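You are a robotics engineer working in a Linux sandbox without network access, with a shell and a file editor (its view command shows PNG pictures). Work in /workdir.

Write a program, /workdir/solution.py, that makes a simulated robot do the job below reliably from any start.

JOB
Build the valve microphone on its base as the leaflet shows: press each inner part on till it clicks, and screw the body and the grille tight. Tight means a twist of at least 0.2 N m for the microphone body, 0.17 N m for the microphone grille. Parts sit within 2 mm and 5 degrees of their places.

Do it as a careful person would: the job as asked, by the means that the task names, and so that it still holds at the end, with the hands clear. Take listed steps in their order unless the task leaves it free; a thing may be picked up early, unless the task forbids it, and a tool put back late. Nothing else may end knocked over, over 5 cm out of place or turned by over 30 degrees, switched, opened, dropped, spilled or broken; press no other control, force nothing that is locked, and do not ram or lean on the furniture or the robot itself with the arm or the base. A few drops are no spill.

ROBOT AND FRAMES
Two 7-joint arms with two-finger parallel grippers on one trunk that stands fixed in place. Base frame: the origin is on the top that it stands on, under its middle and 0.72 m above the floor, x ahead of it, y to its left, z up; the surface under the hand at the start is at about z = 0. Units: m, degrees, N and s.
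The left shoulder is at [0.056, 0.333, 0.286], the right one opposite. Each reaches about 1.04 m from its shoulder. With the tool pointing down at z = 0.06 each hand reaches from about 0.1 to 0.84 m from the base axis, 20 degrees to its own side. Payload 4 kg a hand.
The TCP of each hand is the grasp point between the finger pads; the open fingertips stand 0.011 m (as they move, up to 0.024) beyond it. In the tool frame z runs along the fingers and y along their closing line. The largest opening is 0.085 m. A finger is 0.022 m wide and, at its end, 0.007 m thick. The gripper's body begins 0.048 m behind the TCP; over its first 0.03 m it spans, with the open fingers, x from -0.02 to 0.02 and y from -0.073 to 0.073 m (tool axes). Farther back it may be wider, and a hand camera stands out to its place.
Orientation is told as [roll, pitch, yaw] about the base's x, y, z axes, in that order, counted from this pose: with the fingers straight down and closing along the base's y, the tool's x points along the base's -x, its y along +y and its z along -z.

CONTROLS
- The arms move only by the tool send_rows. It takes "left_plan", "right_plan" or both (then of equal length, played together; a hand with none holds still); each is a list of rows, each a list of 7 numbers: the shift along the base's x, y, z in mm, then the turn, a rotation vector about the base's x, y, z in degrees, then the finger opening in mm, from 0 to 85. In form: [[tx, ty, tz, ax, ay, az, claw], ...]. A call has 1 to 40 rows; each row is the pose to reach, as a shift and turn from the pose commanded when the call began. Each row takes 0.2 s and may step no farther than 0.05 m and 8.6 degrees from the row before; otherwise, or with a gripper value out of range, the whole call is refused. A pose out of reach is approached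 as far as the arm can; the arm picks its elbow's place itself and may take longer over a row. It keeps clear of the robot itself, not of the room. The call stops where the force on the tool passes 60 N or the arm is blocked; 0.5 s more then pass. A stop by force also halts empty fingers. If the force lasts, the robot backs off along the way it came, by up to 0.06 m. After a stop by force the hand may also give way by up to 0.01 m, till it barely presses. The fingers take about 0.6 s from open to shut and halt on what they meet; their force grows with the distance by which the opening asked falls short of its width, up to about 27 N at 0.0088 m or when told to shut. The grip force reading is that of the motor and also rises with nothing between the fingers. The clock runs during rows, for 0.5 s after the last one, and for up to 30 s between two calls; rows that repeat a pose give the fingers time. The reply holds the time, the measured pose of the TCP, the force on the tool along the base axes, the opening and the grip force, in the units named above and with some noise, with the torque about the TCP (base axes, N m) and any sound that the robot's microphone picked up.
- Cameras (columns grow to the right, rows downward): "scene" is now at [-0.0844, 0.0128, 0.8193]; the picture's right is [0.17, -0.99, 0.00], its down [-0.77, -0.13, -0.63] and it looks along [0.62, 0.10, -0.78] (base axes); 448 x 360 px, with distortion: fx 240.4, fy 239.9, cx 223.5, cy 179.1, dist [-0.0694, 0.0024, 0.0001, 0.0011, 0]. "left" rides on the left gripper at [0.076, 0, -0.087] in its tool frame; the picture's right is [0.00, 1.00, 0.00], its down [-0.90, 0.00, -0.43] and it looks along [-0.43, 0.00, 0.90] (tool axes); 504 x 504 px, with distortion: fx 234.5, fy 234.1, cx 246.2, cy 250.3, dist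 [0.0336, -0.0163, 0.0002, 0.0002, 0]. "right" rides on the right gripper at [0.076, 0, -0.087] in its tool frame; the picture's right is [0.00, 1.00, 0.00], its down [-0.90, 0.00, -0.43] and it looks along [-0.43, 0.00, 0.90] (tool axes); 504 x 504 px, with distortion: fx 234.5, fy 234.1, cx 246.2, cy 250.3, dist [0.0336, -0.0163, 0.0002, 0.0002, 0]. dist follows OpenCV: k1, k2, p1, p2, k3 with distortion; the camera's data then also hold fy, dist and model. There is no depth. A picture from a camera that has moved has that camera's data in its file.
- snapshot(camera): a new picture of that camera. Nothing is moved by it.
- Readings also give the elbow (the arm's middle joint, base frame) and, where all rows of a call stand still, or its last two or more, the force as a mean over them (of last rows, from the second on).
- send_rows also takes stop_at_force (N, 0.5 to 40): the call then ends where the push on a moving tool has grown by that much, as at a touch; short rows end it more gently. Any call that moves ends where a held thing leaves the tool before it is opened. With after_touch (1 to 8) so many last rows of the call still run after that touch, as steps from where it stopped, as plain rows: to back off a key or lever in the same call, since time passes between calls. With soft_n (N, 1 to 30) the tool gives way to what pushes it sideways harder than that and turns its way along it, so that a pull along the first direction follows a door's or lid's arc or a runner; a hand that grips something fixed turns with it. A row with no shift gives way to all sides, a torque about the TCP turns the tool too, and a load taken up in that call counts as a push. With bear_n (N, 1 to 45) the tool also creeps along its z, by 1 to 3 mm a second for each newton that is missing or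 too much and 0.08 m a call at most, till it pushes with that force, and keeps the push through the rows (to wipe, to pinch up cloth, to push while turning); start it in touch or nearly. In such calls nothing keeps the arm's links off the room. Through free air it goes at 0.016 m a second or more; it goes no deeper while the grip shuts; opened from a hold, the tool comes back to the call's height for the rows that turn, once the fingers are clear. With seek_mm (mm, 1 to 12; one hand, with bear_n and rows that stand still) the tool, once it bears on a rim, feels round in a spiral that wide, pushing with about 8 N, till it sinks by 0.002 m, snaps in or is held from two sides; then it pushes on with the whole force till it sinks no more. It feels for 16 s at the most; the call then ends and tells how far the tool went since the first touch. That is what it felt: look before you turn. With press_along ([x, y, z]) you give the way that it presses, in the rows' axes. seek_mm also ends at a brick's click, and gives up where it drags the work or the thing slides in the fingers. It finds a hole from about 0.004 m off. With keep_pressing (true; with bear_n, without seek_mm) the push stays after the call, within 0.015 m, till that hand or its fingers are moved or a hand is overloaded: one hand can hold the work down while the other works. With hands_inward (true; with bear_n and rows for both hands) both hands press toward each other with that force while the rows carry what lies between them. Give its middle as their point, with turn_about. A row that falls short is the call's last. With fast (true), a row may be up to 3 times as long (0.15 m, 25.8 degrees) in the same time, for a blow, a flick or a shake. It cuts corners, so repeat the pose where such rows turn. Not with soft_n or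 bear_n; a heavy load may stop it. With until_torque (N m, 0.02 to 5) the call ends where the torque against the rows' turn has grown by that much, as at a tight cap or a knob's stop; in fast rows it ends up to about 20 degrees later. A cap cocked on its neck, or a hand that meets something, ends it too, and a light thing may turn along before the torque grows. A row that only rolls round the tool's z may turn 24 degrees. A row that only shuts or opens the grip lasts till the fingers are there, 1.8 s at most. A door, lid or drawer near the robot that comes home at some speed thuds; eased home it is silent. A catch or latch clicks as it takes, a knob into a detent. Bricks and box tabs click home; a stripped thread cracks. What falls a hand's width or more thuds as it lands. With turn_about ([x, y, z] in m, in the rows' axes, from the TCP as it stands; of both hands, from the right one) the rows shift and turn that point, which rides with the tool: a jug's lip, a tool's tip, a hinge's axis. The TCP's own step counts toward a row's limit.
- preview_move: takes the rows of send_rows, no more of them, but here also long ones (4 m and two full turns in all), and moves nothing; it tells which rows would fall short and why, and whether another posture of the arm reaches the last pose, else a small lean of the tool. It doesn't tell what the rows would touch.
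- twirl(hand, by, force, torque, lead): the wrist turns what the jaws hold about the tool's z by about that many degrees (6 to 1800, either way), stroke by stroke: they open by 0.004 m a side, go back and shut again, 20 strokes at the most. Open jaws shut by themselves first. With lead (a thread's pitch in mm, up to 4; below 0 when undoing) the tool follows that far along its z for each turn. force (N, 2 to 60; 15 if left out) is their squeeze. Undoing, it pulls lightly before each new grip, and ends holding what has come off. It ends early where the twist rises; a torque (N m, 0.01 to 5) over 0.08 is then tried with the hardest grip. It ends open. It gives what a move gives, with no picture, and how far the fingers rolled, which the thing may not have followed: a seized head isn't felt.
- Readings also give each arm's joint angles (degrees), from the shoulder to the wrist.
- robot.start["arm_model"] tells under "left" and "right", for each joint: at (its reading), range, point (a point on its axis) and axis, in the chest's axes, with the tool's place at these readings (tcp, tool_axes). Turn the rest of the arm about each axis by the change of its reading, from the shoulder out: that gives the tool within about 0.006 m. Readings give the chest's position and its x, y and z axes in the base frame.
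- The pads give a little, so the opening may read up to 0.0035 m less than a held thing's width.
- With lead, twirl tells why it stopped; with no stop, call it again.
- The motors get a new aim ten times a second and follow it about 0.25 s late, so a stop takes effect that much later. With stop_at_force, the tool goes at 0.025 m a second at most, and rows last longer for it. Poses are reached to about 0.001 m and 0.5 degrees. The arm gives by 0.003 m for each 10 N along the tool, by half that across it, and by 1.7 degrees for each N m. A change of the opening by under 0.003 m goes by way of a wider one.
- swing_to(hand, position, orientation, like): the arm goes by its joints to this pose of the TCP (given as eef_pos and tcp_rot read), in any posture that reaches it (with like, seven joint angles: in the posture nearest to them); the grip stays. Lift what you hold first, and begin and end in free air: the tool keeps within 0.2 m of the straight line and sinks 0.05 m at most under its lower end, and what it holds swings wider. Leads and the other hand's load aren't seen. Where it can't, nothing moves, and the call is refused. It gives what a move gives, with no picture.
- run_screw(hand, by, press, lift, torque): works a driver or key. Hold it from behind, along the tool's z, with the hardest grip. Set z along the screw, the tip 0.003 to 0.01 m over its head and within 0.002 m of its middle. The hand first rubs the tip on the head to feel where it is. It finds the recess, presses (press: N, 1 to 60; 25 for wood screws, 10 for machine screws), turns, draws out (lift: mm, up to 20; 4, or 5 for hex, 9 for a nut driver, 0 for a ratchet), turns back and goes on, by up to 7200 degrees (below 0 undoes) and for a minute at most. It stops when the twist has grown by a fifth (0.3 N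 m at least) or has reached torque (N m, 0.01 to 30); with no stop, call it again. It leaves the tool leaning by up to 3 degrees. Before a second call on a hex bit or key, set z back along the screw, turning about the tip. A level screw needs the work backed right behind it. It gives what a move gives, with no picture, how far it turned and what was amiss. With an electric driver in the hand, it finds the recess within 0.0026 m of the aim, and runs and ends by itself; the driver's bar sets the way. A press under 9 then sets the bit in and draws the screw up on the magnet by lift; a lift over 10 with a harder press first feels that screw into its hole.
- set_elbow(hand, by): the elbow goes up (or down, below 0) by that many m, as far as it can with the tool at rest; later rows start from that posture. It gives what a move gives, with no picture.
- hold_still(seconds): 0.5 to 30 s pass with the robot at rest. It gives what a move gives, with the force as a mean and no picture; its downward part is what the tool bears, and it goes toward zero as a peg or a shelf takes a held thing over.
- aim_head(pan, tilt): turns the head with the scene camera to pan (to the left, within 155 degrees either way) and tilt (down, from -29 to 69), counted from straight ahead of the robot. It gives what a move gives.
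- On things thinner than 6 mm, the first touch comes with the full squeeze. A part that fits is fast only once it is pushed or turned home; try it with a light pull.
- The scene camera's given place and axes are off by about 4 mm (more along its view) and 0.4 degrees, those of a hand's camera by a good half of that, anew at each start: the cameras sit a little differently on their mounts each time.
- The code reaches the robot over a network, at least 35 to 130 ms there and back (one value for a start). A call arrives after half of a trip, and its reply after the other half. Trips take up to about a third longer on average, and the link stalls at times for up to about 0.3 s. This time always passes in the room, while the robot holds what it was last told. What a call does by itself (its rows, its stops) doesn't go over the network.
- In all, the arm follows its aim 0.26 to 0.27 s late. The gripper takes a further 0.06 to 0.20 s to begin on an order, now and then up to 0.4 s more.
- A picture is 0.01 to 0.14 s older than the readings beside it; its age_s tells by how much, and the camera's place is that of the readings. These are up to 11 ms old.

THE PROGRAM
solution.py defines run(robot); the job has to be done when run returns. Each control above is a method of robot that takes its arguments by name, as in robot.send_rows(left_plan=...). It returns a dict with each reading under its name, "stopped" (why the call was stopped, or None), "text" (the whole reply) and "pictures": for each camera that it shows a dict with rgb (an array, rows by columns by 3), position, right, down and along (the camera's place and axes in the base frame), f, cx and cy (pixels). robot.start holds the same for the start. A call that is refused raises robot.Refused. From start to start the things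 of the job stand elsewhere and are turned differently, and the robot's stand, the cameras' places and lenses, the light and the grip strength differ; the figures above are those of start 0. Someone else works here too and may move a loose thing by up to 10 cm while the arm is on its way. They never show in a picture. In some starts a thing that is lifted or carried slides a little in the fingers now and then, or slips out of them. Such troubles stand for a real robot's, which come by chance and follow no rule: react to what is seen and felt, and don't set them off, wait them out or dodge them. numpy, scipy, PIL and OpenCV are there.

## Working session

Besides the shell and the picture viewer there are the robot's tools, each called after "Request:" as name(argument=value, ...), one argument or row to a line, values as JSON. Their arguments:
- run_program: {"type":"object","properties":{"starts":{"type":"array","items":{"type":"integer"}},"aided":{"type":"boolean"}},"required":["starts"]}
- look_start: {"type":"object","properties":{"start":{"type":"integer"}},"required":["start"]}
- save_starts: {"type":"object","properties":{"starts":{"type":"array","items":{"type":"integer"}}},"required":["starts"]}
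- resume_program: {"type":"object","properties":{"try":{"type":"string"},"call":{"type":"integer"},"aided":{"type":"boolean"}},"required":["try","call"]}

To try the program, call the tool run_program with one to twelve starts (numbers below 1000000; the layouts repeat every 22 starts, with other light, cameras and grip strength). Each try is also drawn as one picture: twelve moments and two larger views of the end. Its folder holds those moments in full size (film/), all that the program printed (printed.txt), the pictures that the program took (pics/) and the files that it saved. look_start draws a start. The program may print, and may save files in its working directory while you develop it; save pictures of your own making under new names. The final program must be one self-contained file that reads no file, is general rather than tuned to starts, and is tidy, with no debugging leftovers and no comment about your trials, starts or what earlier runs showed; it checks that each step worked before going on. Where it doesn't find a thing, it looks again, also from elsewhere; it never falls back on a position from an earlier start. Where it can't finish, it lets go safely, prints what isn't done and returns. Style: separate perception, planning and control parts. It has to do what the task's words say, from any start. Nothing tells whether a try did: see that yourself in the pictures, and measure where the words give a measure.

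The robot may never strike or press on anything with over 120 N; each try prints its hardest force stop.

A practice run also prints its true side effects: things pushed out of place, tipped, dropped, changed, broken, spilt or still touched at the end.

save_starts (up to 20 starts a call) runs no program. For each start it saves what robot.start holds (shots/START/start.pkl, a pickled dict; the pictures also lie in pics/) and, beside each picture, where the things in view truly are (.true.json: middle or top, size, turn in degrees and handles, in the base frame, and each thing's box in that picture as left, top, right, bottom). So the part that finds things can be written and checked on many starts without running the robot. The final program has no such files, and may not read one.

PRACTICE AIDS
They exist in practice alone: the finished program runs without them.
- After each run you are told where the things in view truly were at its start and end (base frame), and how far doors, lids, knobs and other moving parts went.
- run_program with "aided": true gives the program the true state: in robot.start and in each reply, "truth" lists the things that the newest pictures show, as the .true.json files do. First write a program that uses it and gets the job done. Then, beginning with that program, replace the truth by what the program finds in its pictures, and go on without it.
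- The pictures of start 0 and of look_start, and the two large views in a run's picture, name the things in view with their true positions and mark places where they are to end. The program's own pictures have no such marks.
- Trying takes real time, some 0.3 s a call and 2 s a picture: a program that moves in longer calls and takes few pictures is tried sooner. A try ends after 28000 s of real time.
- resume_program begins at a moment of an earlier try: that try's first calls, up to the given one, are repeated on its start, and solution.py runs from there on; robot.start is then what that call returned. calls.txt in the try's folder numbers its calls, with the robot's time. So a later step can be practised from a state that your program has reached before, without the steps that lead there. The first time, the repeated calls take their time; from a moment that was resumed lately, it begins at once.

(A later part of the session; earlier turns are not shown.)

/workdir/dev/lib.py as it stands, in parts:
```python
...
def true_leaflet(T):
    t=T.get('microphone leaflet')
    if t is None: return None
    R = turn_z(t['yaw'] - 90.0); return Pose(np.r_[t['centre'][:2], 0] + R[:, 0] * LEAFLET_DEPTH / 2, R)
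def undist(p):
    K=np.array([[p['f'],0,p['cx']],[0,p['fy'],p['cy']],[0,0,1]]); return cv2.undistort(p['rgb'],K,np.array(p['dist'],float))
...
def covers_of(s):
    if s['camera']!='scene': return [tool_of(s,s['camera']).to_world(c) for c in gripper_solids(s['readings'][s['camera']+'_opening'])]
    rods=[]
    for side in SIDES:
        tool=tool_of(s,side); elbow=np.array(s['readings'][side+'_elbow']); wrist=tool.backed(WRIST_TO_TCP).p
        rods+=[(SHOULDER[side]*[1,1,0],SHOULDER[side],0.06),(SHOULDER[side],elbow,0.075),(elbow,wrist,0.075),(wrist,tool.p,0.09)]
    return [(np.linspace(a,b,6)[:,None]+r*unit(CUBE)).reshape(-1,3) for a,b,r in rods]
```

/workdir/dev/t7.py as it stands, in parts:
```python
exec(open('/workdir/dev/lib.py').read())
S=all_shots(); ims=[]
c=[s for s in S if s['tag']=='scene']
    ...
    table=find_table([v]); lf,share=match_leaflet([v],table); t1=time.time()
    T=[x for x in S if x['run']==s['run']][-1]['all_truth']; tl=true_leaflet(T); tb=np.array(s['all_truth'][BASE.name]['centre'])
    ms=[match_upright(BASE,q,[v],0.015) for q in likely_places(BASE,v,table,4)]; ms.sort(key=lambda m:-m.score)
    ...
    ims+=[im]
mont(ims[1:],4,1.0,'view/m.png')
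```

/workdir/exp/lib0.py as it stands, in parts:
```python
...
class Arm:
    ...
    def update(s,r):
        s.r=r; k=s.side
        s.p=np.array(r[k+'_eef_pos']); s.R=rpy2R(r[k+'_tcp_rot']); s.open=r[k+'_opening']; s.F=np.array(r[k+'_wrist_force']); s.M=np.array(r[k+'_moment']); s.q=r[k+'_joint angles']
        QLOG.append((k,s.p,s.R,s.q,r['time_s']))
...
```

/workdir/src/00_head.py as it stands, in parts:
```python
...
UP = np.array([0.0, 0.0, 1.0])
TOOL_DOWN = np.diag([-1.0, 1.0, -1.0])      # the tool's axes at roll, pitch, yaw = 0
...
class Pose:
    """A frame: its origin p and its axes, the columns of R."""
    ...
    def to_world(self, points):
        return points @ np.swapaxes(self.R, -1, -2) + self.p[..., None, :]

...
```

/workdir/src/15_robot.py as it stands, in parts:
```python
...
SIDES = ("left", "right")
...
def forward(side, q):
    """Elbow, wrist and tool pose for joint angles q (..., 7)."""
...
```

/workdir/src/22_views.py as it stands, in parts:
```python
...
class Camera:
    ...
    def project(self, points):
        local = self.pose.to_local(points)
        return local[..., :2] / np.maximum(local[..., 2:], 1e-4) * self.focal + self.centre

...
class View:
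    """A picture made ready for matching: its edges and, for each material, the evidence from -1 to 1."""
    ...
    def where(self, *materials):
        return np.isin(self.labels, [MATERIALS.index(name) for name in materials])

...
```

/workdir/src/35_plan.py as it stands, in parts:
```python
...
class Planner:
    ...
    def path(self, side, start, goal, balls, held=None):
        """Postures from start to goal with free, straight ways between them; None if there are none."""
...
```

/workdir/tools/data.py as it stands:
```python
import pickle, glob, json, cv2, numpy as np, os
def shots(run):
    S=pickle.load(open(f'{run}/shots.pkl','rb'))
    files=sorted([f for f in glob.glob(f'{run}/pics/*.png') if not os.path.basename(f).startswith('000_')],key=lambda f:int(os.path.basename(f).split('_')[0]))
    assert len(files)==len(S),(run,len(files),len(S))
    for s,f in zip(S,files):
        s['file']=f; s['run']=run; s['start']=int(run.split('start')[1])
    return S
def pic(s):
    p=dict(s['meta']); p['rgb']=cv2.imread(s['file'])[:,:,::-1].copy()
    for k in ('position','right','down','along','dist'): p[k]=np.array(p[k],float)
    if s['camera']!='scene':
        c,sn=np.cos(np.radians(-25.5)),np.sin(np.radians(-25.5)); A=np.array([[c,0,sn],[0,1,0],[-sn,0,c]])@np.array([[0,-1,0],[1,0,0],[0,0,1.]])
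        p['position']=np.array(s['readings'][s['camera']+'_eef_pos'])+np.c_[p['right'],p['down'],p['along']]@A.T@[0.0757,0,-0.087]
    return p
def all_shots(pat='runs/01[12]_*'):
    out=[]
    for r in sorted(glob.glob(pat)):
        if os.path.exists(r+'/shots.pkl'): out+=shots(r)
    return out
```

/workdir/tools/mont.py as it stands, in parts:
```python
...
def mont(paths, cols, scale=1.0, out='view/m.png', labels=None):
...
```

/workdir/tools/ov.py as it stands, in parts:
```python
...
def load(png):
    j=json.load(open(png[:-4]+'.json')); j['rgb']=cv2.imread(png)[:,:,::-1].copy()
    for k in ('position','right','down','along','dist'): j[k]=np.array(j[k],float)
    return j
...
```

```bash
cd /workdir && cat >> dev/lib.py <<'EOF'
LAYOUTS=pickle.load(open('exp/layouts.pkl','rb'))
def survey_shots():
    out=[]
    for run in sorted(glob.glob('runs/010_*')):
        if not os.path.exists(run+'/survey.pkl'): continue
        log,T=pickle.load(open(run+'/survey.pkl','rb')); files=sorted(f for f in glob.glob(run+'/pics/*.png') if '/000_' not in f); st=int(run.split('start')[1])
        for (cam,p,h,qs),f in zip(log,files):
            r={}
            for side in SIDES:
                e,w,t=forward(side,qs[side])
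                if side==cam: t=Pose(h[0],h[1])
                r.update({side+'_eef_pos':t.p,side+'_tcp_rot':Rotation.from_matrix(t.R@TOOL_DOWN).as_euler('xyz',degrees=True),side+'_elbow':e,side+'_opening':0.085})
            out.append(dict(camera=cam,meta={k:v for k,v in p.items() if k!='rgb'},all_truth={**LAYOUTS[st%22],**T},tag='scene' if cam=='scene' else 'survey',readings=r,file=f,run=run,start=st))
    return out
EOF
python3 - <<'EOF'
s=open('/workdir/dev/t7.py').read()
s=s.replace("S=all_shots();","S=all_shots()+survey_shots();").replace("T=[x for x in S if x['run']==s['run']][-1]['all_truth']; tl","T=LAYOUTS[s['start']%22]; tl").replace("mont(ims[1:],4,1.0","mont(ims[1:],5,0.85")
open('/workdir/dev/t7.py','w').write(s)
EOF
python3 dev/t7.py
```

```text
66 leaflet [-3.01 -0.53] 0.5 0.91 2.0s base [-0.61  5.1 ] [1.11 0.39 0.39 0.01] table [0.76 1.34] 0.12
67 leaflet [-5.65 -0.42] 1.3 0.89 1.8s base [3.26 5.31] [1.18 0.32 0.06 0.02] table [1.37 0.77] 0.19
72 leaflet [  0.83 -13.83] 0.0 0.93 1.7s base [-0.28 -3.17] [1.17 0.45 0.42 0.07] table [1.36 0.76] 0.25
76 leaflet [-12.61  -7.81] 0.1 0.9 1.6s base [-4.56 -2.93] [ 1.13  0.4   0.08 -0.01] table [1.35 0.77] 0.15
77 leaflet [ 6.6  48.83] -0.0 0.64 1.5s base [0.68 2.55] [1.19 0.46 0.23 0.21] table [1.35 0.76] 0.3
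66 leaflet [-2.97 -0.23] 0.4 0.91 1.7s base [-0.65  4.81] [ 1.12  0.34  0.17 -0.  ] table [0.76 1.35] 0.12
68 leaflet [  1.36 -44.86] 0.3 0.69 1.8s base [5.53 4.62] [1.18 0.47 0.43 0.24] table [0.76 1.36] 0.15
69 leaflet [14.69  2.17] 0.2 0.94 1.6s base [1.3  1.53] [1.31 0.33 0.19 0.09] table [1.36 0.76] 0.22
70 leaflet [-155.93  116.8 ] -179.6 0.86 2.2s base [ 3.34 -2.52] [1.18 0.04 0.02] table [0.77 1.37] 0.16
71 leaflet [-24.27 -32.46] -0.1 0.85 2.3s base [3.26 3.15] [1.17 0.07] table [0.76 1.37] 0.28
73 leaflet [6.59 9.27] -0.2 0.94 2.1s base [-0.97  8.94] [1.29 0.33 0.3  0.21] table [1.34 0.74] 0.19
75 leaflet [ 1.95 -8.74] 1.2 0.9 1.7s base [4.43 6.03] [1.15 0.45 0.42 0.42] table [0.77 1.36] 0.19
79 leaflet [ 2.74 -1.11] -0.5 0.88 2.4s base [-2.16 -0.61] [1.24 0.37 0.21 0.19] table [0.76 1.36] 0.28
82 leaflet [-17.54 -14.08] 0.1 0.93 2.0s base [-1.38  5.08] [1.18 0.1  0.07] table [0.76 1.36] 0.21
83 leaflet [-3.45 -0.73] 1.6 0.92 2.1s base [-4.68  8.91] [ 1.15  0.45  0.03 -0.01] table [0.76 1.35] 0.14
84 leaflet [ -9.77 -11.13] 1.0 0.88 2.2s base [-5.48 -0.96] [1.25 0.42 0.33 0.3 ] table [1.29 0.77] 0.16
86 leaflet [-17.     2.87] 2.7 0.88 2.2s base [6.75 8.97] [1.17 0.39 0.07 0.03] table [0.76 1.33] 0.33
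44 leaflet [-1.09 -2.98] -0.2 0.93 2.1s base [1.87 1.41] [ 1.11  0.16 -0.06] table [1.34 0.76] 0.11
45 leaflet [ 509.62 -499.85] 172.6 0.01 2.4s base [-1.17 -3.34] [1.16 0.37 0.09 0.03] table [1.34 0.76] 0.18
46 leaflet [ 7.25 56.5 ] -0.3 0.6 1.8s base [ 8.02 -6.06] [1.17 0.48 0.22 0.17] table [0.78 1.38] 0.17
47 leaflet [ 3.68 -6.27] -0.8 0.92 1.8s base [-3.08 -5.36] [1.34 0.29 0.17 0.09] table [0.76 1.36] 0.23
48 leaflet [-158.88  112.32] -179.6 0.87 2.0s base [-1.14 -5.79] [1.21 0.14 0.11] table [0.77 1.37] 0.16
49 leaflet [-21.7  -35.83] -0.2 0.87 1.5s base [9.72 3.03] [1.2  0.07 0.07] table [0.77 1.37] 0.28
50 leaflet [ 0.41 -6.88] 1.7 0.91 1.3s base [8.98 9.65] [ 1.11  0.45  0.09 -0.03] table [0.77 1.39] 0.26
51 leaflet [ 8.02 -9.15] 1.5 0.93 1.4s base [-3.35 -5.42] [1.26 0.34 0.32 0.21] table [1.38 0.77] 0.2
52 leaflet [-5.03 -7.79] 0.8 0.86 1.6s base [0.73 0.27] [ 1.16  0.29  0.08 -0.01] table [1.36 0.77] 0.34
53 leaflet [-1.62 -7.08] 0.3 0.92 1.3s base [-1.77  2.32] [1.1  0.44 0.37 0.3 ] table [0.77 1.35] 0.19
54 leaflet [  6.03 -15.68] 2.1 0.86 2.0s base [ 9.49 -2.96] [ 1.14  0.43  0.08 -0.01] table [1.38 0.77] 0.15
```

View /workdir/view/m.png

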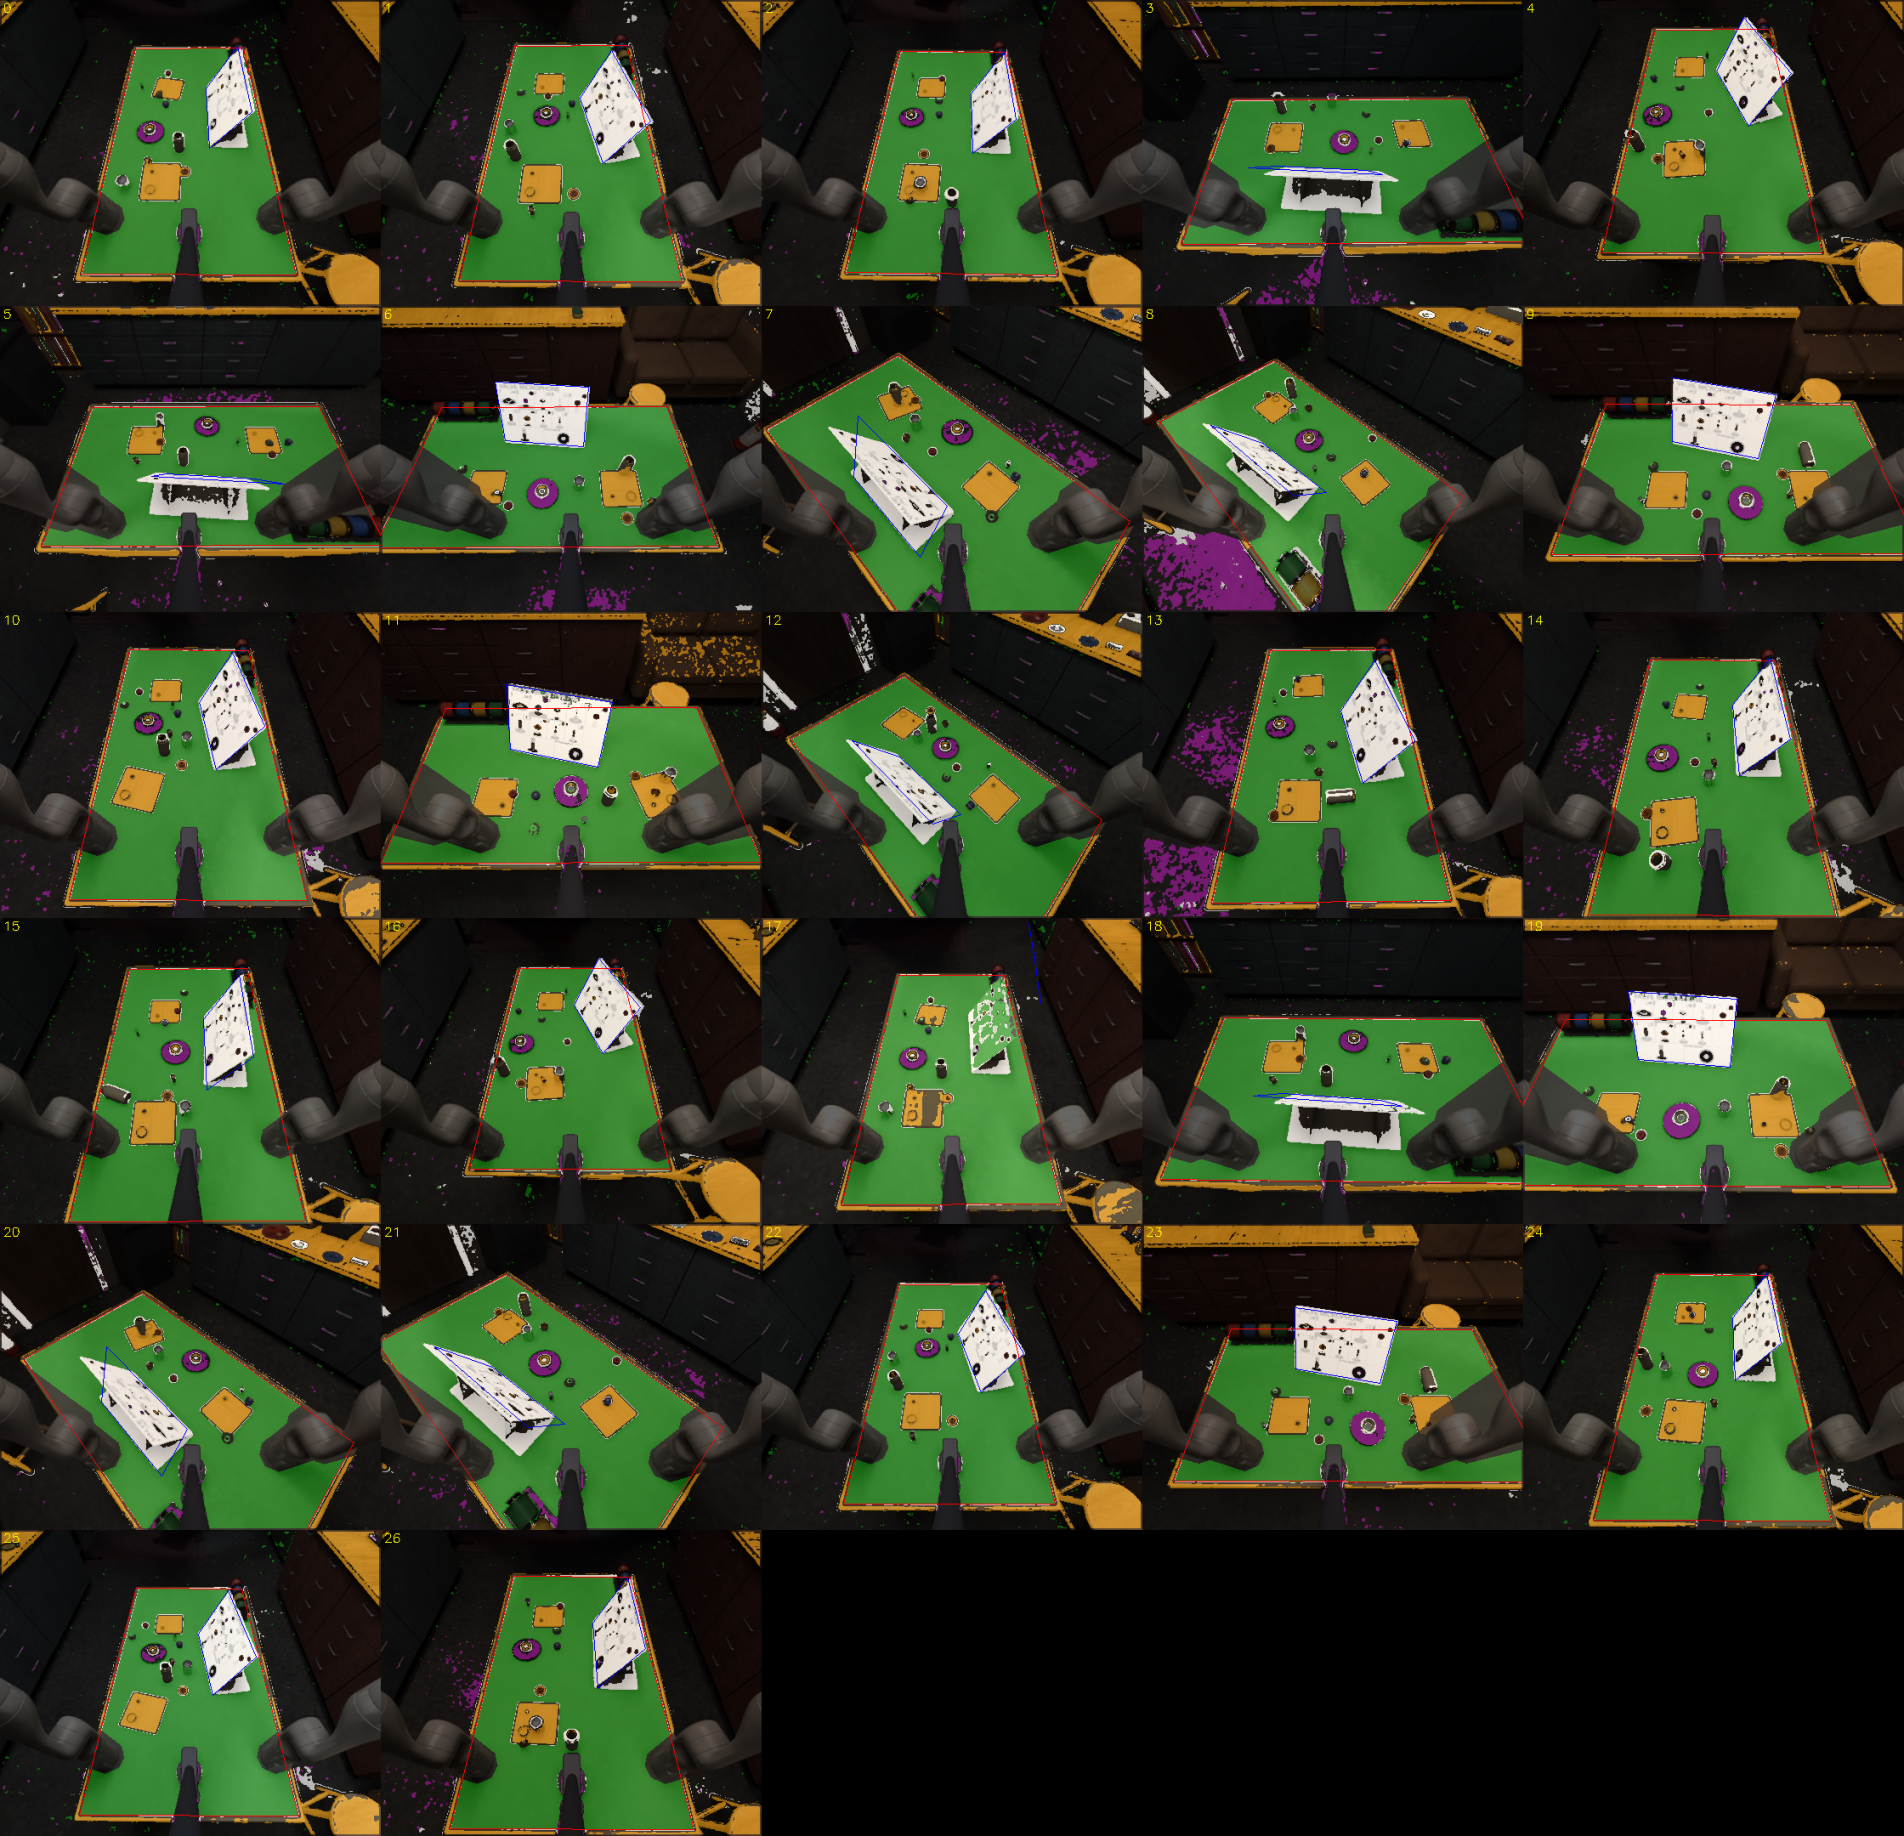

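```bash
cd /workdir && cat > dev/t8.py <<'EOF'
exec(open('/workdir/dev/lib.py').read())
S=all_shots()+survey_shots(); ims=[]
for s in [s for s in S if s['tag']=='scene' and s['start'] in(77,68,70,71,45,67)]:
    p=pic(s); v=View(p,EYE,covers_of(s),[]); im=undist(p)[:,:,::-1].copy(); lf=true_leaflet(LAYOUTS[s['start']%22])
    uv=v.camera.project(lf.p+lf.R[:,0]*-0.08+0.1*UP); k=3.4; M=np.array([[k,0,300-uv[0]*k],[0,k,300-uv[1]*k]]); im=cv2.warpAffine(im,M,(600,600),flags=cv2.INTER_CUBIC)
    for poly in ([(0,-.21,0),(0,.21,0),(-.135,.21,.265),(-.135,-.21,.265)],[(0,-.15,0),(0,.15,0),(-.193,.15,0),(-.193,-.15,0)]):
        cv2.polylines(im,[(v.camera.project(lf.to_world(np.array(poly)))@M[:,:2].T+M[:,2]).astype(np.int32)],True,(255,0,0))
    ims+=[im]; print(s['start'],p['rgb'][int(uv[1])-3:int(uv[1])+3,int(uv[0])-3:int(uv[0])+3].reshape(-1,3).max(0),np.median(p['rgb'][v.where('mat')],0),LAYOUTS[s['start']%22]['microphone leaflet'])
mont(ims,3,1.0,'view/m.png')
EOF
python3 dev/t8.py
```

```text
67 [227 209 184] [151. 152. 131.] {'name': 'microphone leaflet', 'centre': [0.609, -0.194, 0.133], 'size': [0.42, 0.193, 0.265], 'yaw': 179.0, 'tilt': 0, 'foot_top_z': [0.0, 0.265]}
77 [208 202 186] [127. 135. 122.] {'name': 'microphone leaflet', 'centre': [0.185, 0.003, 0.133], 'size': [0.42, 0.193, 0.265], 'yaw': 87.0, 'tilt': 0, 'foot_top_z': [0.0, 0.265]}
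68 [217 197 178] [138. 137. 121.] {'name': 'microphone leaflet', 'centre': [0.178, -0.045, 0.133], 'size': [0.42, 0.193, 0.265], 'yaw': 86.0, 'tilt': 0, 'foot_top_z': [0.0, 0.265]}
70 [214 195 172] [143. 142. 122.] {'name': 'microphone leaflet', 'centre': [0.224, 0.207, 0.133], 'size': [0.42, 0.193, 0.265], 'yaw': 44.0, 'tilt': 0, 'foot_top_z': [0.0, 0.265]}
71 [235 224 201] [145. 148. 126.] {'name': 'microphone leaflet', 'centre': [0.279, 0.283, 0.133], 'size': [0.42, 0.193, 0.265], 'yaw': 51.0, 'tilt': 0, 'foot_top_z': [0.0, 0.265]}
45 [255 255 228] [192. 191. 165.] {'name': 'microphone leaflet', 'centre': [0.609, -0.194, 0.133], 'size': [0.42, 0.193, 0.265], 'yaw': 179.0, 'tilt': 0, 'foot_top_z': [0.0, 0.265]}
```

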